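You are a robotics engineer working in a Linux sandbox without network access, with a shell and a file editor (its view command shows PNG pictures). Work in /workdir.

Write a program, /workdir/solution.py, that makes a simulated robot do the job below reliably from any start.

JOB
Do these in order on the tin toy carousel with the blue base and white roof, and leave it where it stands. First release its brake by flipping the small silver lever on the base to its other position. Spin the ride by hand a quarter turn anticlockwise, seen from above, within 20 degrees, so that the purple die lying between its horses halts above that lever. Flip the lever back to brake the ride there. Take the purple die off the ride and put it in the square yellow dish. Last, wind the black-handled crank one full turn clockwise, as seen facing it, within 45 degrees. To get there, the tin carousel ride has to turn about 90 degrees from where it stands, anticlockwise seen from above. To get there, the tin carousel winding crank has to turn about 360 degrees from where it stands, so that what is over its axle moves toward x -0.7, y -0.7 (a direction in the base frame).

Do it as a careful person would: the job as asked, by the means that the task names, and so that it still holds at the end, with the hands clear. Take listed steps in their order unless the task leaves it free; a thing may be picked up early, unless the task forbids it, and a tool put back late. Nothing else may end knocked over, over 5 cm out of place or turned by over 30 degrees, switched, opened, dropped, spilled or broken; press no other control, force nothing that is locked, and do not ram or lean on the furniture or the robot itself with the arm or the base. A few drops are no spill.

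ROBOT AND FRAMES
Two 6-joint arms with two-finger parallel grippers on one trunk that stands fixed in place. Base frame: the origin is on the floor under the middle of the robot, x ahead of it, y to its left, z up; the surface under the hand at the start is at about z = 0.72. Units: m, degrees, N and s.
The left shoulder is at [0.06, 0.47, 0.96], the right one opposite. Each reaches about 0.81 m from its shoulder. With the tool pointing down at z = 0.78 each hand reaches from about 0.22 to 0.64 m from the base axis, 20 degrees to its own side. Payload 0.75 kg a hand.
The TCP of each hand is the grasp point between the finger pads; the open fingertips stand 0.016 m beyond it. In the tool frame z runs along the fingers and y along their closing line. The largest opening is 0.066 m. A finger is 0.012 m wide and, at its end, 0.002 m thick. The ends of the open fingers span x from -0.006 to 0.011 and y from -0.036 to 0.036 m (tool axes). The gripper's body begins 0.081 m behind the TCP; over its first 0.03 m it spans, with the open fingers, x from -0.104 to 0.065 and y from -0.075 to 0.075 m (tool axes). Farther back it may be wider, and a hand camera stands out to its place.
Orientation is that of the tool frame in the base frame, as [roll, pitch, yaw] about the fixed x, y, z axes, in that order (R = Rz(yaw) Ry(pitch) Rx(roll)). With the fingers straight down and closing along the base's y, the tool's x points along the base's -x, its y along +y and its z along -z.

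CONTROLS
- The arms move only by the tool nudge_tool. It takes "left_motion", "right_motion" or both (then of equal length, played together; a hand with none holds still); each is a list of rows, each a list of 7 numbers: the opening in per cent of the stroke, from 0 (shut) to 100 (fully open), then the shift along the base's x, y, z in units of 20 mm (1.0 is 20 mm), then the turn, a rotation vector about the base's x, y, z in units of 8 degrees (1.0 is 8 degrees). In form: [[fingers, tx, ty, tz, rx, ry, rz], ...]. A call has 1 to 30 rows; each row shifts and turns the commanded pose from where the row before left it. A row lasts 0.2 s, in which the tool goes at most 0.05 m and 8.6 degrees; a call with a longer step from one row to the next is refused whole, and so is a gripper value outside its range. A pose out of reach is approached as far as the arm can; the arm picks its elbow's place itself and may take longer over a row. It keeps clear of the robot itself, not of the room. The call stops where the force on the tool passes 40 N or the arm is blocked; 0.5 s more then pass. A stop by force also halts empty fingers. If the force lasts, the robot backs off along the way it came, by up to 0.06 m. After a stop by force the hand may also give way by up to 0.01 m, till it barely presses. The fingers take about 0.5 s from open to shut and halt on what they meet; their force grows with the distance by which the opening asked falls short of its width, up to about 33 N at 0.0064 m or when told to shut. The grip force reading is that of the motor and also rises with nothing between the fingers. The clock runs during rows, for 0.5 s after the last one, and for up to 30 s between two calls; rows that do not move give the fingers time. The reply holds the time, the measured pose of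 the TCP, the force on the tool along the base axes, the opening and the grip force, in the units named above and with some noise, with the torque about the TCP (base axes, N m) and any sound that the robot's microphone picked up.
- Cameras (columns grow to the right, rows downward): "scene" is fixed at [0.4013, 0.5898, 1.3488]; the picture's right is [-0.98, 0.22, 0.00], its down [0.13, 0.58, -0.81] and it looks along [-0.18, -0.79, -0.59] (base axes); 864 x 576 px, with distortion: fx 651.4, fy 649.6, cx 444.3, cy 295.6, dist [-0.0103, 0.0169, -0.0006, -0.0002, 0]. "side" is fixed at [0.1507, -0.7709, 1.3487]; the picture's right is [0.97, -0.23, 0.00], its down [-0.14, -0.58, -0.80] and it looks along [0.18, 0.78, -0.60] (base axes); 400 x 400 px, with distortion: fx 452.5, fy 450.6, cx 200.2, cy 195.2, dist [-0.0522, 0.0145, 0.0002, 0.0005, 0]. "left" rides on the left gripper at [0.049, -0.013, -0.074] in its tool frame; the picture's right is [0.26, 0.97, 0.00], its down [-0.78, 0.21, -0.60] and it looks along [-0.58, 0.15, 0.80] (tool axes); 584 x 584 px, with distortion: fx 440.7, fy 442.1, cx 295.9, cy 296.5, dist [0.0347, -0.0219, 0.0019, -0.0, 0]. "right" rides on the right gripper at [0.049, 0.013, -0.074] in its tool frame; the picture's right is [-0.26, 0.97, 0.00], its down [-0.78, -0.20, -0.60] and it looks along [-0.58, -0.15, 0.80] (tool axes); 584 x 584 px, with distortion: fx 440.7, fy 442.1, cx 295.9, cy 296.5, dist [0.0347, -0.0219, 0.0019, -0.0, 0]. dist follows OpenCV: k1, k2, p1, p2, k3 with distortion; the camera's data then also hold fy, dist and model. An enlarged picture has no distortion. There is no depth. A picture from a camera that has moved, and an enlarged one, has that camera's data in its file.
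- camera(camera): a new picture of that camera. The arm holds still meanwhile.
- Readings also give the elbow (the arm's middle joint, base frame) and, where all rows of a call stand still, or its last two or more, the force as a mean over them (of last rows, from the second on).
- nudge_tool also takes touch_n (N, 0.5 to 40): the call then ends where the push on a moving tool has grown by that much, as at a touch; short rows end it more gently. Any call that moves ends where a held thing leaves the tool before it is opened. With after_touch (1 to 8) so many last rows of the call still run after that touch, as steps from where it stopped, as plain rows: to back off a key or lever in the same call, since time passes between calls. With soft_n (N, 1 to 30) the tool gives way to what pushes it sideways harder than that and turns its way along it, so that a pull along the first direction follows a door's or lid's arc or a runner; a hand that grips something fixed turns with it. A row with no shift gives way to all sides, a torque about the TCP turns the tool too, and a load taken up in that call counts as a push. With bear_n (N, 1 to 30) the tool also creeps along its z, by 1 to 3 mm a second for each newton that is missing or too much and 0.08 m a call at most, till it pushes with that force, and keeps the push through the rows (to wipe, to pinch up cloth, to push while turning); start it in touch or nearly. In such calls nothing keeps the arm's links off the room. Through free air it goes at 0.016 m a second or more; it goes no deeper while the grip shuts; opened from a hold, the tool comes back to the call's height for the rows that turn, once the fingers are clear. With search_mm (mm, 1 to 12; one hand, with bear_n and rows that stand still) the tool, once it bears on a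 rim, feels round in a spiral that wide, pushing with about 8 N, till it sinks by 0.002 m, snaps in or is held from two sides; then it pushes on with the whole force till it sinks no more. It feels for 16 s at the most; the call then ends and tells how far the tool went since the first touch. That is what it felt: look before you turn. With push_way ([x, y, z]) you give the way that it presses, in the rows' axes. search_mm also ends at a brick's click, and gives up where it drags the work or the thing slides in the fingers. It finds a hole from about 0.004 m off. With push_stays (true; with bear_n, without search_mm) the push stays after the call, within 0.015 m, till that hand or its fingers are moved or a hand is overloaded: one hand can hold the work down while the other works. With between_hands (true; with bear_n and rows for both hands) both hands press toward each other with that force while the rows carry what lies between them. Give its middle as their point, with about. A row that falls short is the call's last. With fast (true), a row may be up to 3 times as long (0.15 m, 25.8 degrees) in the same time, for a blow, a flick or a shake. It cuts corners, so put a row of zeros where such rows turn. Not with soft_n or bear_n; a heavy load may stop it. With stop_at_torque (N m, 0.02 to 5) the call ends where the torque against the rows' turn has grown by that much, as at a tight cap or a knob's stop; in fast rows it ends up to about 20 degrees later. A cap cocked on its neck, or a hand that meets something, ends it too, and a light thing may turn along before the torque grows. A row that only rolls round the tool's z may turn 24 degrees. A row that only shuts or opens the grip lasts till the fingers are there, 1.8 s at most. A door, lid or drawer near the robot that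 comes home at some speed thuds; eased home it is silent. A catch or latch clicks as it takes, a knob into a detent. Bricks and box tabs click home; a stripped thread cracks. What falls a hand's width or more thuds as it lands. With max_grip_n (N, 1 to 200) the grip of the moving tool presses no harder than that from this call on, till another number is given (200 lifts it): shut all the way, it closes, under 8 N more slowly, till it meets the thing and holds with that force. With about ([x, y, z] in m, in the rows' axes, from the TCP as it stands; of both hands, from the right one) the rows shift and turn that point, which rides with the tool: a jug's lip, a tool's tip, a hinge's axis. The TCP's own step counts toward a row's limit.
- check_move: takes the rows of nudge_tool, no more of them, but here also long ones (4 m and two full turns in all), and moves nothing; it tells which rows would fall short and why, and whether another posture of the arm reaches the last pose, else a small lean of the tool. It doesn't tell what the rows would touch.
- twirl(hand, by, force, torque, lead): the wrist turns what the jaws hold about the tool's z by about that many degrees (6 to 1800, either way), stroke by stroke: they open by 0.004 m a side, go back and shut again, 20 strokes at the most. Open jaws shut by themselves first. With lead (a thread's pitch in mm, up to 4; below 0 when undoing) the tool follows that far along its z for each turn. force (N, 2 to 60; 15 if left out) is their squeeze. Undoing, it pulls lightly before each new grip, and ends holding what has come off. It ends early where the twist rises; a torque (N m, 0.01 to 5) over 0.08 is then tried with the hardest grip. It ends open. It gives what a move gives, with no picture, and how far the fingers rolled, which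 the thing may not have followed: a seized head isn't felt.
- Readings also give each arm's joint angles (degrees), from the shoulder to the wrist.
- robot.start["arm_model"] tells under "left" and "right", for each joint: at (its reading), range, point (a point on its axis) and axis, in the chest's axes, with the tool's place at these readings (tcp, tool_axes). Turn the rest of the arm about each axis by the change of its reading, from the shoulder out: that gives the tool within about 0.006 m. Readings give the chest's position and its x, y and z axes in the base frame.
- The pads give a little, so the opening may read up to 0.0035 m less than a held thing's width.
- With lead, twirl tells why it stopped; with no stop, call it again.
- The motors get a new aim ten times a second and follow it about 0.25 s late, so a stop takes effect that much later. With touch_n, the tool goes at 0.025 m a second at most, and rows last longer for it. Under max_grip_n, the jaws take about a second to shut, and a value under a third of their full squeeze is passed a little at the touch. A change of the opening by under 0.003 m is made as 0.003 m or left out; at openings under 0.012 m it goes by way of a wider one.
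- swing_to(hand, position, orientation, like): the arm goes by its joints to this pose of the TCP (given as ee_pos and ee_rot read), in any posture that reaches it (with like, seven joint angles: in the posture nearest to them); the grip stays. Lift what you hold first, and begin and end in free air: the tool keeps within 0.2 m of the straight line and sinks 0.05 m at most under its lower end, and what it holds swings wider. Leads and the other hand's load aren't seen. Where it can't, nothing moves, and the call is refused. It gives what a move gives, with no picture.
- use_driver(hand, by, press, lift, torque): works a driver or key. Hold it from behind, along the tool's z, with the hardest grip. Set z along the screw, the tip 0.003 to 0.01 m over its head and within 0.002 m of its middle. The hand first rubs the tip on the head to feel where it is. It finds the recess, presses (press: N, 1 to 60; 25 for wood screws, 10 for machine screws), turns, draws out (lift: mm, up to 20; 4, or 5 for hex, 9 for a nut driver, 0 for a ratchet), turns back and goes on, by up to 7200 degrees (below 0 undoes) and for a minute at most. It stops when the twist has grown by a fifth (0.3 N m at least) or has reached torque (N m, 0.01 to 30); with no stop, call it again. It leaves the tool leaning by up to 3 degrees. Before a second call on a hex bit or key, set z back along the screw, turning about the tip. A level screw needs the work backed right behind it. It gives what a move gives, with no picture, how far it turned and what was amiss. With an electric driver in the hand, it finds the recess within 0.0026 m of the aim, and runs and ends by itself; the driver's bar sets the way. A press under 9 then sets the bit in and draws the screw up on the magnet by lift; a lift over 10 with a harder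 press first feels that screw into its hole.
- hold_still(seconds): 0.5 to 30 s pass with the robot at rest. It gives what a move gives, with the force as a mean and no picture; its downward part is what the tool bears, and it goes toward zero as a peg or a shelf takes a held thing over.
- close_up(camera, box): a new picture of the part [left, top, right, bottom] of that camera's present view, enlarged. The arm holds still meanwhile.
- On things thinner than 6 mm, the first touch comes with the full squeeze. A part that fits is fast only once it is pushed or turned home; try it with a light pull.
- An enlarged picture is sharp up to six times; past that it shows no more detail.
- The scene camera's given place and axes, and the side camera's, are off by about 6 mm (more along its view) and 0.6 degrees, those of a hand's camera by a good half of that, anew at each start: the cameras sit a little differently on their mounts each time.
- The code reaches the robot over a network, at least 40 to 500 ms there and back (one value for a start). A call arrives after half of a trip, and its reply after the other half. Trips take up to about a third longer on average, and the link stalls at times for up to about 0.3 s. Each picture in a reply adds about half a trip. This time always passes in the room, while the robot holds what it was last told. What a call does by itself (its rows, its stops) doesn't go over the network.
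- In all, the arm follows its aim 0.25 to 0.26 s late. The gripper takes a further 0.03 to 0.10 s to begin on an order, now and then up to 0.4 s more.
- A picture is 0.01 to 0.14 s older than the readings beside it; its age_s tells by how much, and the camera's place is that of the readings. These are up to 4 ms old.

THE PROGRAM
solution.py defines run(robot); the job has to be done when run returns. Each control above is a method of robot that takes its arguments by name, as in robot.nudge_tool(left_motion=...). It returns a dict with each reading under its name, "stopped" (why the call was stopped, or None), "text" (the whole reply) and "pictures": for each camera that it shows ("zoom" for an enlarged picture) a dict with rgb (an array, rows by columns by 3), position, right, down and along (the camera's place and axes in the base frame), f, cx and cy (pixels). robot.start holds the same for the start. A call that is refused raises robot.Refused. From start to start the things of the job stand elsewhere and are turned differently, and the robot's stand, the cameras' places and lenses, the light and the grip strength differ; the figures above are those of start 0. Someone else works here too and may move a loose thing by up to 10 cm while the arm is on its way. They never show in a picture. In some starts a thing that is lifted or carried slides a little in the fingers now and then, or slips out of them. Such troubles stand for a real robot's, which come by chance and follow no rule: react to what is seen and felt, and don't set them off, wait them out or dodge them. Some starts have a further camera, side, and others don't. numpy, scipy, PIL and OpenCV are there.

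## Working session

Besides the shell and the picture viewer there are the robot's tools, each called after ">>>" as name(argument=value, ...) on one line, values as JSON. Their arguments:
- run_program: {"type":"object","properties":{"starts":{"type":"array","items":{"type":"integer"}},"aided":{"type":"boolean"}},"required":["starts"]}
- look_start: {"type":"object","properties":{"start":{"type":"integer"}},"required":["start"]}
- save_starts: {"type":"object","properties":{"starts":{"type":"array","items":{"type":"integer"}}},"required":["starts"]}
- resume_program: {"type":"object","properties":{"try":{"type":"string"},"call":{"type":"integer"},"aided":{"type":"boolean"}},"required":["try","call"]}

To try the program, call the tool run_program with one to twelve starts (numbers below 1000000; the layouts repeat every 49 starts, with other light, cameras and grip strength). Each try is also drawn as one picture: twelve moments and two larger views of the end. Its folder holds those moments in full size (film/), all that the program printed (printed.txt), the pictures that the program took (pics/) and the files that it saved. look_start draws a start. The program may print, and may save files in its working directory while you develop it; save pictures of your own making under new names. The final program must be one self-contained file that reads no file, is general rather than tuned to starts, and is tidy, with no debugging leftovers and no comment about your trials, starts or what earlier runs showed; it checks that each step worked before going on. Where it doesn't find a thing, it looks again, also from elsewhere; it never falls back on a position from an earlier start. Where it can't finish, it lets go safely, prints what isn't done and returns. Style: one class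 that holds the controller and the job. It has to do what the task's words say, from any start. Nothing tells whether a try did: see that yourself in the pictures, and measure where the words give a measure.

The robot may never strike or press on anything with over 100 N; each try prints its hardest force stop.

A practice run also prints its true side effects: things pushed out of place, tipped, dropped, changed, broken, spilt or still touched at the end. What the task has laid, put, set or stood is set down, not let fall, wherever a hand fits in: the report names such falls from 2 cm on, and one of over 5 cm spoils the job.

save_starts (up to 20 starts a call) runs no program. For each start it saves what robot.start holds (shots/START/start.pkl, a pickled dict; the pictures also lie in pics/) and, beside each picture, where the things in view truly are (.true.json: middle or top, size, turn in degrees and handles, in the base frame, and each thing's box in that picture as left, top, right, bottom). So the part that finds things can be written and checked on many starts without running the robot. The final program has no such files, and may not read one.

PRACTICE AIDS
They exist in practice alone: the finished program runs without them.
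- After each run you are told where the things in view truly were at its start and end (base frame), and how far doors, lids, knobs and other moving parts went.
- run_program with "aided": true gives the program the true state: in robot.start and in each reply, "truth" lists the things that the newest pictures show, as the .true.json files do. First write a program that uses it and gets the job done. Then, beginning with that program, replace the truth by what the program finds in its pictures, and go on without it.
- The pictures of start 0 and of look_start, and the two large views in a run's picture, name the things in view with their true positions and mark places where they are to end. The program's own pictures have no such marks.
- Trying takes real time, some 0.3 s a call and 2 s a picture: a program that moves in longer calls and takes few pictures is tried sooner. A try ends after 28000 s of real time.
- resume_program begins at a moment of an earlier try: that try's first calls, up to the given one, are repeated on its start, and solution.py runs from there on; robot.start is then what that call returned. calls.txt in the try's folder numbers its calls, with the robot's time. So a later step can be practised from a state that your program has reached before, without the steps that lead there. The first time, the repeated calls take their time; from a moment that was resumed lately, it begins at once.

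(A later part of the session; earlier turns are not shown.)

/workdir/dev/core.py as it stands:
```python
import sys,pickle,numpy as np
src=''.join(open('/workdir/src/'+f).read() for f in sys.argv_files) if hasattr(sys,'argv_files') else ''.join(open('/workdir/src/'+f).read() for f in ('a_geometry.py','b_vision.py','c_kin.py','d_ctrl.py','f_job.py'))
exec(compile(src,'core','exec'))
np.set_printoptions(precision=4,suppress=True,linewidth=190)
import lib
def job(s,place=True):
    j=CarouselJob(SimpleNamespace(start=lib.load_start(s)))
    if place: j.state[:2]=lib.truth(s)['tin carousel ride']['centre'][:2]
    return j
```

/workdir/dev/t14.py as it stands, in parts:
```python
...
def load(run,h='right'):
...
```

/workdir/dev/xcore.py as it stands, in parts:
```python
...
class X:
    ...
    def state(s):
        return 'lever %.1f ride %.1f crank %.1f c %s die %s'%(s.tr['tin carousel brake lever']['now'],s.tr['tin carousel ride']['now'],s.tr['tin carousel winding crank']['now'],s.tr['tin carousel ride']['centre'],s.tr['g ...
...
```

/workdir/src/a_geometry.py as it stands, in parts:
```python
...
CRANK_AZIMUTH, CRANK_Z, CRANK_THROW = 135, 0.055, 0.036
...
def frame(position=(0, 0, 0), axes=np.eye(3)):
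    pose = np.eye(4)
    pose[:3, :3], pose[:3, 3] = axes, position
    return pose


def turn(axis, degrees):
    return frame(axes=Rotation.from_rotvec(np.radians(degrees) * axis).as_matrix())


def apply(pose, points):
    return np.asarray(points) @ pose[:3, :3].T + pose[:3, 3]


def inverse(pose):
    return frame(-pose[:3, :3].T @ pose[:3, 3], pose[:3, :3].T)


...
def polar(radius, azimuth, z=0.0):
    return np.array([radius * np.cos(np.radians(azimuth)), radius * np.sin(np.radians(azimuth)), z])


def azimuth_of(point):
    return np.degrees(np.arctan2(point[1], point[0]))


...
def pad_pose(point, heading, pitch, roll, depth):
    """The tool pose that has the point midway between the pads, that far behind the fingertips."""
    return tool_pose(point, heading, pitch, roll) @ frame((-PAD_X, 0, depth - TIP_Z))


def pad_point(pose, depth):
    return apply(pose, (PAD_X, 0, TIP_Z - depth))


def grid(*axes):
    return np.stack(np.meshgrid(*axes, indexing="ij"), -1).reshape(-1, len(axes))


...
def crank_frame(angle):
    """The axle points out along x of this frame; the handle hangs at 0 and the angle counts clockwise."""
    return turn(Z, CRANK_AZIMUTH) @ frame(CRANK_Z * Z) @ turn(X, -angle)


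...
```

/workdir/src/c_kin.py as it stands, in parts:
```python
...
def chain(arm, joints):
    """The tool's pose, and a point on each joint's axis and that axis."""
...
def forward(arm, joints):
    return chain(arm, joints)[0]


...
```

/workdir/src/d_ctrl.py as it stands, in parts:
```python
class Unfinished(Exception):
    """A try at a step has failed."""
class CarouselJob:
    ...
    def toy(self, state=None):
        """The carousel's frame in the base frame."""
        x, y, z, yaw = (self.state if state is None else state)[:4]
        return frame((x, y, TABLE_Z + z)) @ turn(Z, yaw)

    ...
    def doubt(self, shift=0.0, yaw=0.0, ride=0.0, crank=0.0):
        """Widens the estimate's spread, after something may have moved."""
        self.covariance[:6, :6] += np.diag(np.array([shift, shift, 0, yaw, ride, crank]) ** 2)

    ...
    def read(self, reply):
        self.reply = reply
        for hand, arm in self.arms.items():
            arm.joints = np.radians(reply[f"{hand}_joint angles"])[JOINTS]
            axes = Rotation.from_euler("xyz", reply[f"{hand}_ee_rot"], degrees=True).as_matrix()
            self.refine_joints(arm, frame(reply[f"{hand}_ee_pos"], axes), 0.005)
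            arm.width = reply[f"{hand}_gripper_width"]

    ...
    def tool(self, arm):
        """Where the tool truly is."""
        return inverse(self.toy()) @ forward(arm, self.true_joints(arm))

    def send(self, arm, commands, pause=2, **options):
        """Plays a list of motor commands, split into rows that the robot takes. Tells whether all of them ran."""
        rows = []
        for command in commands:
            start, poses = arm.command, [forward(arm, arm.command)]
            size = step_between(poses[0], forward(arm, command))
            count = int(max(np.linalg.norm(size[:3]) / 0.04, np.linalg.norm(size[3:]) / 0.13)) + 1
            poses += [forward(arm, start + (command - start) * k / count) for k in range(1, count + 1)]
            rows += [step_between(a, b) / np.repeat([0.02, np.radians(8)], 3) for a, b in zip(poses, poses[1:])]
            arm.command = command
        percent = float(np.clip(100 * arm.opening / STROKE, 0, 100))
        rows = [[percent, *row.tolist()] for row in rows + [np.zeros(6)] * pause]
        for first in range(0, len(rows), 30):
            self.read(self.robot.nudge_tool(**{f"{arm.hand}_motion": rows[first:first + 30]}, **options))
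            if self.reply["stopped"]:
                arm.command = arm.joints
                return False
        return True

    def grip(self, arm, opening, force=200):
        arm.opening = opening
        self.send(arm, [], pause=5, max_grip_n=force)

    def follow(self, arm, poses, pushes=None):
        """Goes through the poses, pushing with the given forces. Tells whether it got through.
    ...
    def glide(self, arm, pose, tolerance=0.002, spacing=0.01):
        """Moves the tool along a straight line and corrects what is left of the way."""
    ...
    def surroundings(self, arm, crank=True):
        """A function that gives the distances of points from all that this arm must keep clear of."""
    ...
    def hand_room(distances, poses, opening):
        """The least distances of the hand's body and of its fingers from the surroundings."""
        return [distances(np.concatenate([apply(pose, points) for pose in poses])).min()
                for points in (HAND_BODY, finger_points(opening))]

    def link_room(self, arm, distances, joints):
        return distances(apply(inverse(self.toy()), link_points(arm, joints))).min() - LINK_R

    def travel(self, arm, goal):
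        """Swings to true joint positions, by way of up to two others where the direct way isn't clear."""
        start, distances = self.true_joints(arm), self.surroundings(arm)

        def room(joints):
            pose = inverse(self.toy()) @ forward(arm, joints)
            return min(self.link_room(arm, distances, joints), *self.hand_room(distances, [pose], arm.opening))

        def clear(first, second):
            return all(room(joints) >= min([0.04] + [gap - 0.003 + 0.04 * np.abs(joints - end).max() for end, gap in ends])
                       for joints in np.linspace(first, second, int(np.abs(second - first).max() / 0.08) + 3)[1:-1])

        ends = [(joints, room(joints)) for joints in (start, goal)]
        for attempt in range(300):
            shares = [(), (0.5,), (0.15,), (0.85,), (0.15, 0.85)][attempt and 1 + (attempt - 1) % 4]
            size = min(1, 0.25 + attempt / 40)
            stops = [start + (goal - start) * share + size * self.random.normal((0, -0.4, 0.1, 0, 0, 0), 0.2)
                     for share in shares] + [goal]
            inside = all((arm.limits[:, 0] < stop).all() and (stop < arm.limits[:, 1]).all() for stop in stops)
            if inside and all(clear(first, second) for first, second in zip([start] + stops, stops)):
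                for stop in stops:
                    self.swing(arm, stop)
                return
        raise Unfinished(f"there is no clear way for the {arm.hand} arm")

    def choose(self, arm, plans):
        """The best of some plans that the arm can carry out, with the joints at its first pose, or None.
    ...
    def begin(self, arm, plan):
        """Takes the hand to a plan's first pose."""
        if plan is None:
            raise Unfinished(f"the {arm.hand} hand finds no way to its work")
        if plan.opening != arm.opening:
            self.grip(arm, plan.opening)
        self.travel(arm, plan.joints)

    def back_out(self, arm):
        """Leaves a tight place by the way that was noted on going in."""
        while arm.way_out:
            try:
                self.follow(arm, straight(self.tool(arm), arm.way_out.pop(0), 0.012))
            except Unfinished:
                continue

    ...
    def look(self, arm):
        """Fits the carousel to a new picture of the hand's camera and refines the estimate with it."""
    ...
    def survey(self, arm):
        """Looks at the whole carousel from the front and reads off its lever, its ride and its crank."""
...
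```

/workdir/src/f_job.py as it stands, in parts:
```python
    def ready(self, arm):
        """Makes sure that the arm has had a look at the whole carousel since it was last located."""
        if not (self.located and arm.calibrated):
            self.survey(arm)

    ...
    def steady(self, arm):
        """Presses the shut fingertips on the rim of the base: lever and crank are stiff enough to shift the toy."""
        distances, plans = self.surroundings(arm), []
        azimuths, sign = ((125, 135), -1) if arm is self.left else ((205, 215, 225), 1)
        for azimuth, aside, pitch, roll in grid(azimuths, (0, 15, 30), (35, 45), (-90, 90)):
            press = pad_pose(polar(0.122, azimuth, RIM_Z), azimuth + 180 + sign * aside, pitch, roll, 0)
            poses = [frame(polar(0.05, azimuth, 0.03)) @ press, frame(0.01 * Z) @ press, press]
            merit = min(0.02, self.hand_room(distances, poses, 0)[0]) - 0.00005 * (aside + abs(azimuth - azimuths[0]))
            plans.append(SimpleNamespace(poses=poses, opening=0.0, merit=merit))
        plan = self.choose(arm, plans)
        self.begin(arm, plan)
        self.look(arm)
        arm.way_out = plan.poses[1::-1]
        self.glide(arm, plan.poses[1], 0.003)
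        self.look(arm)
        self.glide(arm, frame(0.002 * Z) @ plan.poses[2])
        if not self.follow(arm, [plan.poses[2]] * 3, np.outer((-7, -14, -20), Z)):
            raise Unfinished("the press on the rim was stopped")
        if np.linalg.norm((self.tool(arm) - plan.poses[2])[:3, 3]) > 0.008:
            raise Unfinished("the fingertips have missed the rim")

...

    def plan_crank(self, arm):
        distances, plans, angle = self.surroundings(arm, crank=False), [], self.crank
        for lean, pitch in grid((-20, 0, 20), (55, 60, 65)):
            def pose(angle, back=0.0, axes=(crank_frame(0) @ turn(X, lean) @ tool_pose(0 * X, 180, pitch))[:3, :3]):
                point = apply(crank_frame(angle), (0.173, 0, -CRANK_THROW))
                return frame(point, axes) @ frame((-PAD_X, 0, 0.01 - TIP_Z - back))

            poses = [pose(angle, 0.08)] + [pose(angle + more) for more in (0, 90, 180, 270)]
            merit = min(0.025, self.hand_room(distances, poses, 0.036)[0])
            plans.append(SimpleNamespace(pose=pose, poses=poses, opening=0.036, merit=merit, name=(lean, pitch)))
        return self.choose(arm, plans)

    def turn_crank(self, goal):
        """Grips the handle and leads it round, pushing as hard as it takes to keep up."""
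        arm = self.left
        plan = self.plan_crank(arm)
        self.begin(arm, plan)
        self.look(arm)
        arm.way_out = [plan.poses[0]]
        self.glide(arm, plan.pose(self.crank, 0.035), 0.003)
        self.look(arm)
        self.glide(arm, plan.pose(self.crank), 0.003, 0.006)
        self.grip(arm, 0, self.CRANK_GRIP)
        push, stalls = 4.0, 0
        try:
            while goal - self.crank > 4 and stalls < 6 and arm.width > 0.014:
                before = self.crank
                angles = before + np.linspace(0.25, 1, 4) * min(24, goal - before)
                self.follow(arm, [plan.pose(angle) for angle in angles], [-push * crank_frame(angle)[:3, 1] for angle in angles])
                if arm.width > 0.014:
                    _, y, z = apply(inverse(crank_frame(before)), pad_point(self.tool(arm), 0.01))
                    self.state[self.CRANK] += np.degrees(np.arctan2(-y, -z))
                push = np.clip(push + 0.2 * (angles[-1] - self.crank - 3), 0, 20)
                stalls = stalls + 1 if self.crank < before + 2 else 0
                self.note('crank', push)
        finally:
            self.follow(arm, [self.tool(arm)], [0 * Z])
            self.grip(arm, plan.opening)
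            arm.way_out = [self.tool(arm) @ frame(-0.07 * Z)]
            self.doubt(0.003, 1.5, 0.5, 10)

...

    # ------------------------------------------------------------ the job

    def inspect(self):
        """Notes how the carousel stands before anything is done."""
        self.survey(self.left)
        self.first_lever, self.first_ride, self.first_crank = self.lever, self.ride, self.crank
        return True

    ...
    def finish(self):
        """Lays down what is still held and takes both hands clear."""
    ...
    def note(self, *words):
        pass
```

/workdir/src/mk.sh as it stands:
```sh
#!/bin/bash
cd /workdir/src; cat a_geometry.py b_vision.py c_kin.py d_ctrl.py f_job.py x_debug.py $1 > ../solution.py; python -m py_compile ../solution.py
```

View /workdir/dev/o.png

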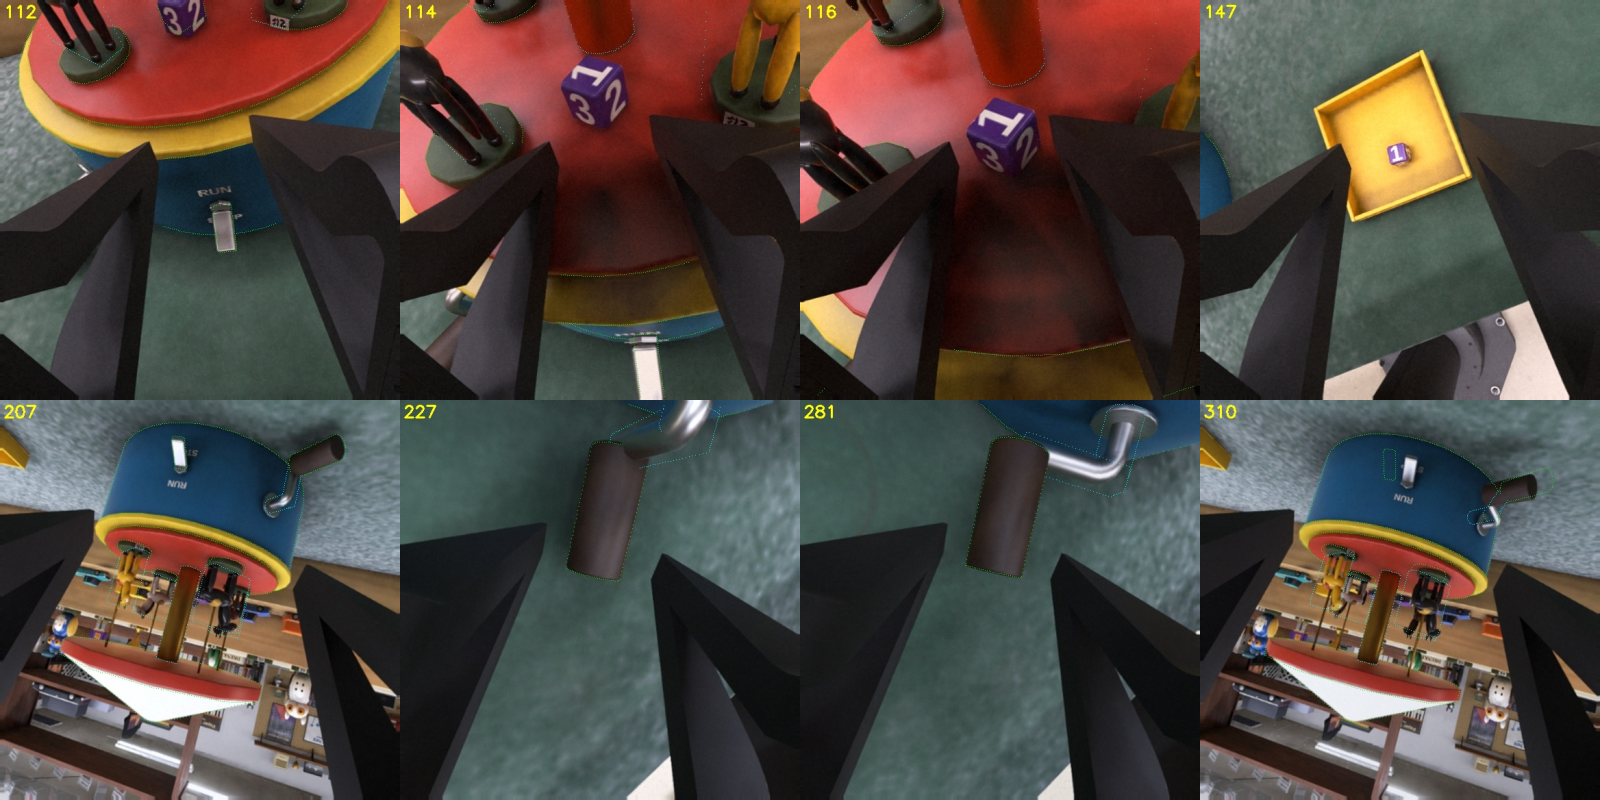

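```bash
cd /workdir/src; python3 - <<'E'
s=open('f_job.py').read()
a=s.index("    def plan_crank(self, arm):"); b=s.index("    # ------------------------------------------------------------ the job")
new='''    def plan_stroke(self, arm, rest):
        """A part of the turn. The handle doesn't spin on its crank, so the hand turns with it about the axle."""
        distances, plans, start, opening = self.surroundings(arm, crank=False), [], self.crank, 0.034
        sweeps = sorted({rest / np.ceil(rest / longest) for longest in (50, 65, 80)})
        for sweep, lean, pitch in grid(sweeps, range(-30, 31, 10), (50, 60, 70)):
            grasp = pad_pose((0.173, 0, -CRANK_THROW), 180, pitch, 0, 0.012)
            grasp[:3, :3] = turn(X, start + sweep / 2 - lean)[:3, :3] @ grasp[:3, :3]

            def pose(angle, back=0.0, grasp=grasp):
                return crank_frame(angle) @ grasp @ frame(-back * Z)

            poses = [pose(start, 0.07), pose(start), pose(start + sweep / 2), pose(start + sweep), pose(start + sweep, 0.05)]
            body, tips = self.hand_room(distances, poses, opening)
            merit = min(body, 0.02) + 2 * min(tips, 0.004) + 0.0001 * sweep - 0.00003 * abs(lean)
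            plans.append(SimpleNamespace(pose=pose, poses=poses, opening=opening, merit=merit, sweep=sweep, name=(sweep, lean, pitch, body, tips)))
        return self.choose(arm, plans)

    def stroke(self, arm, plan):
        """Grips the handle and leads it round, pushing as hard as it takes to keep up."""
        end = self.crank + plan.sweep
        self.begin(arm, plan)
        arm.way_out = [plan.poses[0]]
        self.glide(arm, plan.pose(self.crank, 0.035), 0.004)
        self.look(arm)
        self.glide(arm, plan.pose(self.crank), 0.002, 0.006)
        self.grip(arm, 0)
        try:
            for _ in range(8):
                if end - self.crank < 4:
                    break
                if not 0.017 < arm.width < 0.025:
                    raise Unfinished("the handle isn't in the fingers")
                angles = self.crank + np.linspace(0.25, 1, 4) * min(20, end - self.crank)
                pushes = [-self.crank_push * crank_frame(angle)[:3, 1] for angle in angles]
                if not self.follow(arm, [plan.pose(angle) for angle in angles], pushes):
                    raise Unfinished("the stroke was stopped")
                _, y, z = apply(inverse(crank_frame(angles[-1])), pad_point(self.tool(arm), 0.012))
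                lag = np.degrees(np.arctan2(y, -z))
                self.state[self.CRANK] = angles[-1] - lag
                self.crank_push = np.clip(self.crank_push + 0.2 * lag, 0, 20)
                self.note('crank', self.crank_push)
        finally:
            self.follow(arm, [self.tool(arm)], [0 * Z])
            self.grip(arm, plan.opening)
            arm.way_out = [self.tool(arm) @ frame(-0.045 * Z)]
            self.doubt(0.002, 1, 0.5, 8)
        self.back_out(arm)
        self.look(arm)

    def wind_crank(self):
        """Tells whether the crank is seen to stand one turn on."""
        goal, self.crank_push = self.first_crank + 360, 0.0
        for arm in (self.right, self.left):
            self.ready(arm)
        if goal - self.crank > 20:
            self.steady(self.right)
            for _ in range(12):
                if goal - self.crank > 12:
                    self.stroke(self.left, self.plan_stroke(self.left, goal - self.crank))
            self.back_out(self.right)
            self.survey(self.left)
        return abs(goal - self.crank) <= 20

'''
s=s[:a]+new+s[b:]
s=s.replace("end = self.crank + plan.sweep\n        self.begin(arm, plan)","self.begin(arm, plan)\n        end = self.crank + plan.sweep")
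open('f_job.py','w').write(s)
s=open('d_ctrl.py').read()
s=s.replace("""            if self.reply["stopped"]:
                arm.command = arm.joints
                return False""","""            if self.reply["stopped"]:
                arm.command, arm.other.command = arm.joints, arm.other.joints
                return False""")
open('d_ctrl.py','w').write(s)
E
cat > e1.py <<'E'
def exp(j):
    j.inspect(); print(j.wind_crank()); j.finish()
E
cat > ../dev/t21.py <<'E'
from core import *
import time
for s in (0,19,5,29):
    j=job(s); j.right.joints=j.PARK
    print(s,j.state[:2])
    while 360-j.crank>12:
        t=time.time(); p=j.plan_stroke(j.left,360-j.crank)
        print('  %.0f'%j.crank,np.array(p.name),'%.1f %.1f'%(p.merit*1e3,p.score*1e3),np.degrees(p.joints).round(),'%.1fs'%(time.time()-t))
        j.state[5]+=p.sweep; j.left.joints=p.joints
E
cd ../dev; python3 t21.py
```

```text
0 [0.52 0.  ]
  0 [45.     30.     70.      0.0114  0.0006] 16.1 9.6 [  51.   25.  111.  -21.   26. -158.] 0.8s
  45 [45.     30.     70.      0.015   0.0127] 26.6 20.2 [  47.   23.  111.  -18.   27. -164.] 0.9s
  90 [ 45.     -30.      70.       0.0349   0.0299] 31.6 27.7 [ 15.  41.  95.  61.  69. 123.] 1.1s
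  135 [ 45.     -30.      70.       0.0326   0.0358] 31.6 27.2 [ 16.  37.  97.  61.  69. 125.] 1.2s
  180 [45.     30.     70.      0.021   0.0358] 31.6 26.0 [ 51.  17. 108. 165. -37.  15.] 0.7s
  225 [ 45.     -30.      70.       0.0255   0.0363] 31.6 22.9 [  21.   35.  102. -115.  -65.  -56.] 0.6s
  270 [ 45.     -30.      50.       0.0221   0.0132] 31.6 22.6 [ 23.  33. 124. -78. -55. -91.] 0.3s
  315 [ 45.     -30.      70.       0.0114   0.0006] 16.1 11.1 [  21.   42.  102. -112.  -62.  -62.] 0.3s
19 [ 0.47 -0.05]
  0 [45.     20.     70.     -0.0028  0.0024] 5.8 -6.6 [  55.   25.  110.   -2.   25. -168.] 1.0s
  45 [ 45.     -30.      70.       0.0114   0.0064] 23.0 14.6 [  24.   40.  104. -109.  -60.  -63.] 0.9s
  90 [ 45.     -30.      70.       0.0349   0.0299] 31.6 26.0 [  23.   37.  104. -112.  -62.  -59.] 1.0s
  135 [ 45.     -30.      70.       0.0326   0.0358] 31.6 24.1 [  24.   34.  105. -112.  -62.  -56.] 0.9s
  180 [ 45.     -30.      70.       0.0369   0.0357] 31.6 22.7 [  27.   31.  107. -111.  -61.  -55.] 0.5s
  225 [ 45.     -30.      70.       0.0255   0.0363] 31.6 20.4 [  31.   32.  108. -107.  -58.  -57.] 0.4s
  270 [ 45.     -30.      70.       0.015    0.0127] 26.6 14.7 [  32.   35.  109. -104.  -56.  -60.] 0.2s
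  315 [ 45.     -30.      70.       0.0114   0.0006] 16.1 5.9 [  31.   39.  107. -104.  -56.  -64.] 0.3s
5 [0.57 0.1 ]
  0 [ 45.     -20.      70.       0.0158  -0.0032] 13.3 5.6 [  8.  41.  97.  52.  64. 117.] 0.9s
  45 [ 45.     -20.      70.       0.0266   0.0065] 31.9 28.5 [  5.  41.  93.  50.  68. 119.] 0.9s
  90 [ 54.     -30.      70.       0.0274   0.0301] 32.5 32.2 [  1.  49.  82.  54.  84. 123.] 1.0s
  144 [ 54.     -30.      70.       0.0339   0.0352] 32.5 32.4 [  2.  45.  85.  54.  84. 124.] 1.0s
  198 [ 54.     -30.      70.       0.0325   0.0365] 32.5 30.0 [  4.  41.  91.  56.  81. 123.] 0.6s
  252 [ 36.     -30.      50.       0.0373   0.0258] 30.7 28.3 [  6.  31. 121.  82.  59.  93.] 0.7s
  288 [ 36.     -30.      50.       0.0177   0.0083] 28.4 28.0 [  6.  35. 120.  84.  58.  90.] 0.5s
  324 [ 36.     -20.      60.       0.0247   0.0012] 25.5 14.2 [  9.  33. 113.  67.  52. 102.] 0.3s
29 [ 0.57 -0.1 ]
  0 [45.     30.     70.      0.0114  0.0006] 16.1 7.5 [  54.   41.   80.  -15.   41. -163.] 0.8s
  45 [45.     30.     60.      0.029   0.0127] 31.6 27.8 [  51.   35.   94.  -25.   23. -155.] 0.9s
  90 [45.     30.     60.      0.0422  0.0368] 31.6 29.7 [  50.   32.   94.  -21.   26. -161.] 1.1s
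  135 [45.     30.     60.      0.0556  0.0343] 31.6 31.2 [  51.   30.   93.  -20.   30. -161.] 1.1s
  180 [45.     30.     60.      0.0512  0.0352] 31.6 31.2 [  54.   29.   91.  -21.   32. -158.] 0.8s
  225 [45.     30.     60.      0.029   0.0303] 31.6 28.5 [  57.   31.   90.  -24.   32. -153.] 0.8s
  270 [45.     20.     60.      0.0209  0.0064] 31.9 24.6 [  53.   32.   93.   -5.   25. -167.] 0.3s
  315 [ 45.     -30.      70.       0.0114   0.0006] 16.1 7.6 [  30.   53.   75. -114.  -63.  -44.] 0.3s
```

```bash
cd /workdir/src; python3 - <<'E'
s=open('f_job.py').read()
a=s.index("        distances, plans, start, opening = self.surroundings(arm, crank=False)"); b=s.index("    def stroke(self")
new='''        distances, plans, start, opening = self.surroundings(arm, crank=False), [], self.crank, 0.032
        for sweep, lean, pitch in grid(np.unique(np.minimum((30, 45, 60), rest)), range(-65, 16, 10), (50, 60, 70)):
            grasp = pad_pose((0.173, 0, -CRANK_THROW), 180, pitch, 0, 0.01)
            grasp[:3, :3] = turn(X, start - lean)[:3, :3] @ grasp[:3, :3]

            def pose(angle, back=0.0, grasp=grasp):
                return crank_frame(angle) @ grasp @ frame(-back * Z)

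            poses = [pose(start, 0.06), pose(start), pose(start + sweep / 2), pose(start + sweep), pose(start + sweep, 0.04)]
            body, tips = self.hand_room(distances, poses, opening)
            merit = min(body, 0.015) + 2 * min(tips, 0.003) + 0.0001 * sweep
            plans.append(SimpleNamespace(pose=pose, poses=poses, opening=opening, merit=merit, sweep=sweep, name=(sweep, lean, pitch, body, tips)))
        return self.choose(arm, plans)

'''
s=s[:a]+new+s[b:]
s=s.replace("pad_point(self.tool(arm), 0.012))\n                lag","pad_point(self.tool(arm), 0.01))\n                lag")
open('f_job.py','w').write(s)
E
cd ../dev; python3 t21.py; cd ../src; ./mk.sh e1.py
```

```text
0 [0.52 0.  ]
  0 [30.     15.     70.      0.0139  0.0015] 19.8 17.0 [ 55.  28. 109. 143. -30.  37.] 1.1s
  30 [ 30.     -45.      70.       0.0206   0.0035] 24.0 21.8 [ 20.  40. 100.  62.  58. 120.] 1.2s
  60 [ 45.     -55.      70.       0.015    0.0152] 25.5 25.3 [ 16.  45.  95.  64.  69. 120.] 0.9s
  105 [ 45.     -65.      60.       0.0187   0.0356] 25.5 24.6 [ 12.  45. 102.  77.  72. 111.] 1.0s
  150 [ 45.     -65.      70.       0.0344   0.0358] 25.5 25.2 [ 15.  45.  93.  68.  78. 123.] 1.0s
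  195 [ 45.     -65.      70.       0.0317   0.0368] 25.5 25.4 [ 17.  43.  97.  70.  76. 122.] 1.1s
  240 [ 45.     -65.      70.       0.0192   0.0253] 25.5 25.4 [ 19.  44.  99.  73.  74. 120.] 1.0s
  285 [ 30.     -55.      60.       0.0168   0.0102] 24.0 22.9 [ 22.  38. 113.  85.  58. 104.] 1.0s
  315 [ 30.     -45.      70.       0.0135   0.0042] 22.5 20.8 [ 25.  38. 104.  66.  55. 120.] 0.7s
  345 [ 15.     -25.      70.       0.0137   0.0022] 19.6 15.8 [ 32.  30. 108.  51.  37. 131.] 0.3s
19 [ 0.47 -0.05]
  0 [ 30.     -45.      70.       0.0164  -0.0007] 16.6 11.7 [ 31.  37. 107.  72.  50. 118.] 1.4s
  30 [ 30.     -45.      70.       0.0206   0.0035] 24.0 22.2 [ 29.  37. 107.  70.  51. 119.] 1.1s
  60 [ 30.     -55.      70.       0.015    0.0152] 24.0 23.8 [ 24.  42. 103.  72.  62. 117.] 0.9s
  90 [ 45.     -65.      70.       0.0144   0.0304] 24.9 24.7 [ 21.  46.  99.  74.  72. 118.] 1.0s
  135 [ 45.     -65.      70.       0.0346   0.0362] 25.5 25.4 [ 22.  42. 101.  75.  72. 120.] 0.9s
  180 [ 45.     -65.      70.       0.0366   0.0362] 25.5 25.4 [ 25.  40. 104.  77.  70. 120.] 0.9s
  225 [ 45.     -65.      70.       0.0225   0.0334] 25.5 24.4 [ 28.  41. 105.  80.  68. 118.] 0.8s
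  270 [ 45.     -65.      70.       0.0144   0.0112] 24.9 22.7 [ 29.  44. 105.  82.  67. 115.] 1.0s
  315 [ 30.     -45.      70.       0.0135   0.0042] 22.5 18.2 [ 34.  36. 109.  74.  48. 119.] 0.7s
  345 [ 15.     -35.      70.       0.0142   0.0009] 17.6 15.7 [ 37.  32. 110.  66.  40. 125.] 0.3s
5 [0.57 0.1 ]
  0 [ 30.     -45.      70.       0.0164  -0.0007] 16.6 14.8 [  8.  43.  96.  54.  66. 117.] 1.2s
  30 [ 45.     -45.      70.       0.0206   0.0035] 25.5 22.4 [  6.  43.  93.  52.  68. 118.] 1.0s
  75 [ 45.     -55.      60.       0.0168   0.0228] 25.5 24.0 [ -0.  45.  96.  63.  73. 111.] 0.9s
  120 [ 60.     -65.      70.       0.0301   0.0364] 27.0 26.6 [  1.  53.  80.  58.  90. 124.] 0.7s
  180 [ 60.     -65.      70.       0.0366   0.0362] 27.0 26.1 [  3.  48.  86.  60.  87. 124.] 0.8s
  240 [ 45.     -65.      50.       0.0222   0.0263] 25.5 24.8 [  3.  41. 113.  82.  73. 100.] 1.0s
  285 [ 45.     -55.      70.       0.0143   0.0085] 24.8 23.2 [  8.  44.  96.  59.  73. 118.] 1.0s
  330 [ 30.     -35.      70.       0.0135   0.0031] 22.5 18.4 [ 13.  35. 104.  51.  55. 118.] 0.3s
29 [ 0.57 -0.1 ]
  0 [30.      5.     60.      0.0291  0.0027] 23.5 17.1 [ 53.  38.  93. 157. -22.  25.] 1.1s
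  30 [30.     15.     60.      0.0247  0.007 ] 24.0 23.7 [ 56.  39.  92. 138. -28.  40.] 1.2s
  60 [45.     15.     60.      0.0259  0.0189] 25.5 23.8 [ 54.  37.  92. 140. -28.  37.] 1.2s
  105 [45.     15.     60.      0.0455  0.038 ] 25.5 25.1 [ 54.  34.  92. 144. -30.  32.] 1.3s
  150 [45.     15.     60.      0.0429  0.0346] 25.5 24.3 [ 56.  32.  90. 146. -34.  31.] 1.2s
  195 [45.      5.     60.      0.0491  0.0376] 25.5 23.9 [ 54.  31.  91. 163. -30.  20.] 1.2s
  240 [45.      5.     60.      0.0246  0.0227] 25.5 22.6 [ 56.  33.  90. 160. -29.  25.] 1.1s
  285 [30.      5.     60.      0.0342  0.0088] 24.0 23.0 [ 57.  36.  91. 157. -27.  28.] 1.1s
  315 [ 30.     -45.      60.       0.0181   0.0038] 24.0 18.4 [ 33.  46.  90.  77.  46. 122.] 0.7s
  345 [ 15.     -35.      70.       0.0142   0.0009] 17.6 17.1 [ 35.  47.  78.  51.  50. 144.] 0.3s
```

>>> run_program(starts=[0], aided=true)

```text
start 0: the program crashed; ended at 53 s after 38 calls; force stops 0; side effects: carousel is still touched; picture: runs/018_start0/film.png
truly, at the start (base frame, m): tin carousel brake lever middle [0.38, 0.001, 0.763], turned to -0.0 degrees (shut 0.0, open 50.0); tin carousel ride middle [0.52, 0.0, 0.95], turned to 0.0 degrees (shut 0.0, open 360.0); game die middle [0.524, 0.049, 0.843], turned -129.0 degrees; finished badge dish middle [0.428, -0.324, 0.732], turned -7.0 degrees; tin carousel winding crank middle [0.404, 0.116, 0.744], turned to -0.0 degrees (shut 0.0, open 360.0); tin carousel middle [0.52, 0.0, 0.773], turned -135.0 degrees
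truly, at the end (base frame, m): tin carousel brake lever middle [0.38, 0.001, 0.763], turned to -0.0 degrees (shut 0.0, open 50.0); tin carousel ride middle [0.52, 0.0, 0.95], turned to 0.0 degrees (shut 0.0, open 360.0); game die middle [0.524, 0.049, 0.843], turned -129.0 degrees; finished badge dish middle [0.428, -0.324, 0.732], turned -7.0 degrees; tin carousel winding crank middle [0.415, 0.127, 0.748], turned to 28.9 degrees (shut 0.0, open 360.0); tin carousel middle [0.52, 0.0, 0.773], turned -135.0 degrees; toy car middle [0.78, -0.055, 0.835], turned 4.0 degrees; toy van middle [0.78, -0.18, 0.839], turned 8.0 degrees; toy truck middle [0.78, 0.07, 0.837], turned 8.0 degrees; toy van middle [0.78, 0.195, 0.839], turned -7.0 degrees
truly, parts that move: tin carousel brake lever turns from 0 (shut) to 50 (open) degrees: -0 at the start, -0 to -0 on the way, -0 at the end; tin carousel ride turns from 0 (shut) to 360 (open) degrees: 0 at the start, 0 to 0 on the way, 0 at the end; tin carousel winding crank turns from 0 (shut) to 360 (open) degrees: -0 at the start, -0 to 29 on the way, 28.9 at the end
cpu 10
Traceback (most recent call last):
  File "solution.py", line 1434, in run
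    try: exp(j)
         ~~~^^^
  File "solution.py", line 1437, in exp
    j.inspect(); print(j.wind_crank()); j.finish()
                       ~~~~~~~~~~~~^^
  File "solution.py", line 1296, in wind_crank
    self.stroke(self.left, self.plan_stroke(self.left, goal - self.crank))
    ~~~~~~~~~~~^^^^^^^^^^^^^^^^^^^^^^^^^^^^^^^^^^^^^^^^^^^^^^^^^^^^^^^^^^^
  File "solution.py", line 1257, in stroke
    self.begin(arm, plan)
    ~~~~~~~~~~^^^^^^^^^^^
  File "solution.py", line 701, in begin
    self.travel(arm, plan.joints)
    ~~~~~~~~~~~^^^^^^^^^^^^^^^^^^
  File "solution.py", line 666, in travel
    raise Unfinished(f"there is no clear way for the {arm.hand} arm")
<run_path>.Unfinished: there is no clear way for the left arm
```

```bash
cd /workdir; sed -E 's/ +/ /g; s/\. / /g; s/\.\]/]/g; s/\[ /[/g; s/-0 /0 /g' runs/018_start0/trace.txt | cut -c1-150 | tail -22; python3 -c "
import pickle,numpy as np
L=pickle.load(open('runs/018_start0/log.pkl','rb'))
for i in range(24,len(L)): print(i+1,L[i][0],L[i][2]['left_joint angles'],L[i][2]['left_force'],L[i][2]['left_ft_torque'])"
```

```text
 look 13 r m 0.90 h 258 jump [-0.1 0.1 -0.3] 0.1 ride 0.2 crank -1 yaw -0.0 | T lev 0 ride 0.0 crank 0 c [0.52, 0.0] y 0
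 plan r 36 0.0s [] merit 20.0 score 18.3 q [66 23 119 -103 34 -137]
 grip 14 r F [0 5 2] w 0.0 g 23
 look 17 r m 0.99 h 96 jump [3.7 3 0.1] 0.6 ride 0.4 crank -1 yaw -0.7 | T lev 0 ride 0.0 crank 0 c [0.52, 0.0] y 0
 glide 17 20 r err [-1.1 -0.8 -1.3] F [6 13 -8] w 0.0 g 22 | T lev 0 ride 0.0 crank 0 c [0.52, 0.0] y 0
 look 21 r m 0.97 h 88 jump [1 -1.9 -0.3] 0.1 ride 0.2 crank -1 yaw -0.6 | T lev 0 ride 0.0 crank 0 c [0.52, 0.0] y 0
 glide 21 22 r err [-0.7 -0.3 1.4] F [-5 -11 6] w 0.0 g 23 | T lev 0 ride 0.0 crank 0 c [0.52, 0.0] y 0
 push 23 r 20 err [0 -1 1] F [-2 -8 34] w 0.0 g 22 | T lev 0 ride -0.0 crank 0 c [0.52, 0.0] y 0
 plan l 81 0.3s [30 15 70 0.0139 0.0014] merit 19.7 score 16.0 q [55 27 111 -37 29 -142]
 grip 24 l F [3 -2 -8] w 32.0 g 0
 glide 28 29 l err [0.6 0.8 0.8] F [-8 10 6] w 32.0 g 0 | T lev 0 ride 0.0 crank 0 c [0.52, 0.0] y 0
 look 30 l m 0.99 h 92 jump [2.1 3.9 1.4] 0.6 ride 0.2 crank -1 yaw -0.9 | T lev 0 ride 0.0 crank 0 c [0.52, 0.0] y 0
 glide 30 31 l err [-0.4 -0.1 -0.8] F [-8 10 7] w 32.0 g 0 | T lev 0 ride 0.0 crank 0 c [0.52, 0.0] y 0
 grip 32 l F [-10 13 9] w 20.5 g 34
 push 33 l 0 err [0 -1 -1] F [-6 10 7] w 20.5 g 33 | T lev 0 ride 0.0 crank 20 c [0.52, 0.0] y 0
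 crank 20 hold [-2 -8 33]
 push 34 l 0 err [0 -1 -1] F [-5 12 8] w 20.5 g 33 | T lev 0 ride 0.0 crank 29 c [0.52, 0.0] y 0
 crank 30 hold [-3 -8 34]
 push 35 l 0 err [0 0 -0] F [-8 15 10] w 20.5 g 33 | T lev 0 ride 0.0 crank 29 c [0.52, 0.0] y 0
 grip 36 l F [-7 12 9] w 31.5 g 0
 look 38 l m 0.97 h 58 jump [-1 1.3 -0.4] 0.1 ride 0.2 crank 30 yaw -1.0 | T lev 0 ride 0.0 crank 29 c [0.52, 0.0] y 0
 plan l 81 0.3s [30 -45 70 0.0205 0.0034] merit 24.0 score 22.1 q [20 41 99 -119 -59 -60]
25 swing_to [20.6, -16.5, 0.0, 107.5, -10.1, 84.1, -21.3] [0.6, -0.2, 7.3] [0.02, 0.38, 0.06]
26 swing_to [31.3, -6.9, 0.0, 110.3, -19.9, 68.6, -59.4] [1.6, -0.1, 7.7] [0.03, 0.35, 0.18]
27 swing_to [42.9, 10.1, 0.0, 109.9, -28.4, 49.1, -98.1] [-9.1, 9.0, 1.7] [0.16, 0.3, 0.23]
28 swing_to [54.7, 27.2, 0.0, 109.8, -37.2, 29.2, -136.4] [-7.8, 10.8, 4.8] [0.25, 0.14, 0.29]
29 nudge_tool [53.5, 31.2, 0.0, 108.4, -40.1, 26.4, -134.2] [-7.9, 10.3, 6.5] [0.34, 0.09, 0.2]Traceback (most recent call last):
  File "<string>", line 4, in <module>
    for i in range(24,len(L)): print(i+1,L[i][0],L[i][2]['left_joint angles'],L[i][2]['left_force'],L[i][2]['left_ft_torque'])
                                                 ~~~~~~~^^^^^^^^^^^^^^^^^^^^^
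KeyError: 'left_joint angles'
```

```bash
cd /workdir/dev; cat > t22.py <<'E'
from core import *
import time
L=pickle.load(open('../runs/018_start0/log.pkl','rb'))
r=[l[2] for l in L if 'left_joint angles' in l[2]][-1]
j=job(0); j.read(r); j.state[5]=30; j.right.opening=0; j.left.opening=.032
arm=j.left; d=j.surroundings(arm)
def room(q):
    pose=inverse(j.toy())@forward(arm,q)
    return np.r_[j.link_room(arm,d,q),j.hand_room(d,[pose],arm.opening)]
print(np.degrees(arm.joints),room(arm.joints))
g=np.radians([20,41,99,-119,-59,-60]); print(room(g))
for q in np.linspace(arm.joints,g,12): print(room(q))
t=time.time(); [room(g) for _ in range(100)]; print((time.time()-t)/100)
E
python3 t22.py
```

```text
[  66.2942   41.716   101.3431  -65.8379   53.5202 -111.7299] [0.0477 0.0314 0.0174]
[0.1578 0.058  0.0299]
[0.0477 0.0314 0.0174]
[ 0.0662  0.0237 -0.0015]
[ 0.0877  0.0081 -0.002 ]
[ 0.0859  0.003  -0.0198]
[ 0.0763 -0.0009 -0.0318]
[ 0.0724  0.0001 -0.0373]
[ 0.0747  0.0022 -0.036 ]
[ 0.0829  0.0088 -0.0281]
[ 0.0968  0.0185 -0.0137]
[0.1154 0.0306 0.0021]
[0.1378 0.0486 0.0151]
[0.1578 0.058  0.0299]
0.0033631992340087892
```

```bash
cd /workdir/src; python3 - <<'E'
s=open('d_ctrl.py').read()
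a=s.index("        ends = [(joints, room(joints)) for joints in (start, goal)]"); b=s.index("            inside = all((arm.limits[:, 0] < stop)")
new='''        def detour(share, size):
            joints = start + (goal - start) * share
            tool, points, axes = chain(arm, joints)
            outward = polar(1, azimuth_of((tool - self.toy())[:3, 3]))
            shift = self.random.uniform(0, size, 3) @ [Z, -tool[:3, 2], outward] + self.random.normal(0, size / 5, 3)
            slopes = np.cross(axes[:3], tool[:3, 3] - points[:3]).T
            return joints + np.r_[np.linalg.lstsq(slopes, shift, rcond=None)[0].clip(-0.8, 0.8), 0, 0, 0]

        ends = [(joints, room(joints)) for joints in (start, goal)]
        routes = [()] + [(0.5,), (0.1,), (0.9,), (0.1, 0.9), (0, 1)] * 60
        for attempt, shares in enumerate(routes):
            stops = [detour(share, min(0.25, 0.06 + 0.004 * attempt)) for share in shares] + [goal]
'''
s=s[:a]+new+s[b:]
open('d_ctrl.py','w').write(s)
E
cd ../dev; cat >> t22.py <<'E'
j.swing=lambda arm,q: print('  ->',np.degrees(q).round(),room(q))
for k in range(5):
    t=time.time(); j.travel(arm,g); print(time.time()-t)
t=time.time(); j.travel(arm,j.PARK); print(time.time()-t)
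E
python3 t22.py | tail -22; cd ../src; ./mk.sh e1.py
```

```text
  -> [  -3.   -5.  145. -114.  -48.  -65.] [0.187  0.0791 0.1364]
  -> [  20.   41.   99. -119.  -59.  -60.] [0.1578 0.058  0.0299]
1.3964416980743408
  -> [  65.   -4.  130.  -66.   54. -112.] [0.2194 0.1169 0.1412]
  -> [  12.    5.  132. -119.  -59.  -60.] [0.2175 0.1038 0.1409]
  -> [  20.   41.   99. -119.  -59.  -60.] [0.1578 0.058  0.0299]
0.6875805854797363
  -> [  64.   19.  118.  -71.   42. -107.] [0.1361 0.0566 0.0711]
  -> [  18.   12.  124. -114.  -48.  -65.] [0.2311 0.1282 0.1304]
  -> [  20.   41.   99. -119.  -59.  -60.] [0.1578 0.058  0.0299]
0.2581479549407959
  -> [  67.   18.  121.  -71.   42. -107.] [0.13   0.0407 0.077 ]
  -> [   9.   12.  130. -114.  -48.  -65.] [0.2061 0.1047 0.115 ]
  -> [  20.   41.   99. -119.  -59.  -60.] [0.1578 0.058  0.0299]
0.16861677169799805
  -> [  63.    4.  134.  -71.   42. -107.] [0.1639 0.0622 0.0979]
  -> [   9.   -2.  145. -114.  -48.  -65.] [0.1791 0.0675 0.1138]
  -> [  20.   41.   99. -119.  -59.  -60.] [0.1578 0.058  0.0299]
0.24831128120422363
  -> [  65.   18.  118.  -59.   58. -100.] [0.1393 0.0429 0.1004]
  -> [ 10. -25. 105.   0. 100.  10.] [0.2882 0.326  0.2769]
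0.1384289264678955
```

>>> run_program(starts=[0], aided=true)

```text
start 0: the program crashed; ended at 159 s after 105 calls; force stops 0; side effects: carousel is still touched; picture: runs/019_start0/film.png
truly, at the start (base frame, m): tin carousel brake lever middle [0.38, 0.001, 0.763], turned to -0.0 degrees (shut 0.0, open 50.0); tin carousel ride middle [0.52, 0.0, 0.95], turned to 0.0 degrees (shut 0.0, open 360.0); game die middle [0.524, 0.049, 0.843], turned -129.0 degrees; finished badge dish middle [0.428, -0.324, 0.732], turned -7.0 degrees; tin carousel winding crank middle [0.404, 0.116, 0.744], turned to -0.0 degrees (shut 0.0, open 360.0); tin carousel middle [0.52, 0.0, 0.773], turned -135.0 degrees
truly, at the end (base frame, m): tin carousel brake lever middle [0.38, 0.001, 0.763], turned to -0.0 degrees (shut 0.0, open 50.0); tin carousel ride middle [0.52, 0.0, 0.95], turned to -0.1 degrees (shut 0.0, open 360.0); game die middle [0.524, 0.049, 0.843], turned -128.0 degrees; finished badge dish middle [0.428, -0.324, 0.732], turned -7.0 degrees; tin carousel winding crank middle [0.391, 0.103, 0.801], turned to 213.2 degrees (shut 0.0, open 360.0); tin carousel middle [0.52, 0.0, 0.773], turned -135.0 degrees; toy car middle [0.78, -0.055, 0.835], turned 4.0 degrees; toy van middle [0.78, 0.195, 0.839], turned -7.0 degrees; toy truck middle [0.78, 0.07, 0.837], turned 8.0 degrees; toy van middle [0.78, -0.18, 0.839], turned 8.0 degrees
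truly, parts that move: tin carousel brake lever turns from 0 (shut) to 50 (open) degrees: -0 at the start, -0 to -0 on the way, -0 at the end; tin carousel ride turns from 0 (shut) to 360 (open) degrees: 0 at the start, -0.1 to 0 on the way, -0.1 at the end; tin carousel winding crank turns from 0 (shut) to 360 (open) degrees: -0 at the start, -0 to 213.2 on the way, 213.2 at the end
cpu 18
Traceback (most recent call last):
  File "solution.py", line 1440, in run
    try: exp(j)
         ~~~^^^
  File "solution.py", line 1443, in exp
    j.inspect(); print(j.wind_crank()); j.finish()
                       ~~~~~~~~~~~~^^
  File "solution.py", line 1302, in wind_crank
    self.stroke(self.left, self.plan_stroke(self.left, goal - self.crank))
    ~~~~~~~~~~~^^^^^^^^^^^^^^^^^^^^^^^^^^^^^^^^^^^^^^^^^^^^^^^^^^^^^^^^^^^
  File "solution.py", line 1267, in stroke
    self.look(arm)
    ~~~~~~~~~^^^^^
  File "solution.py", line 1391, in look
    try: return super().look(arm)
                ~~~~~~~~~~~~^^^^^
  File "solution.py", line 807, in look
    raise Unfinished("the carousel isn't where it was")
<run_path>.Unfinished: the carousel isn't where it was
```

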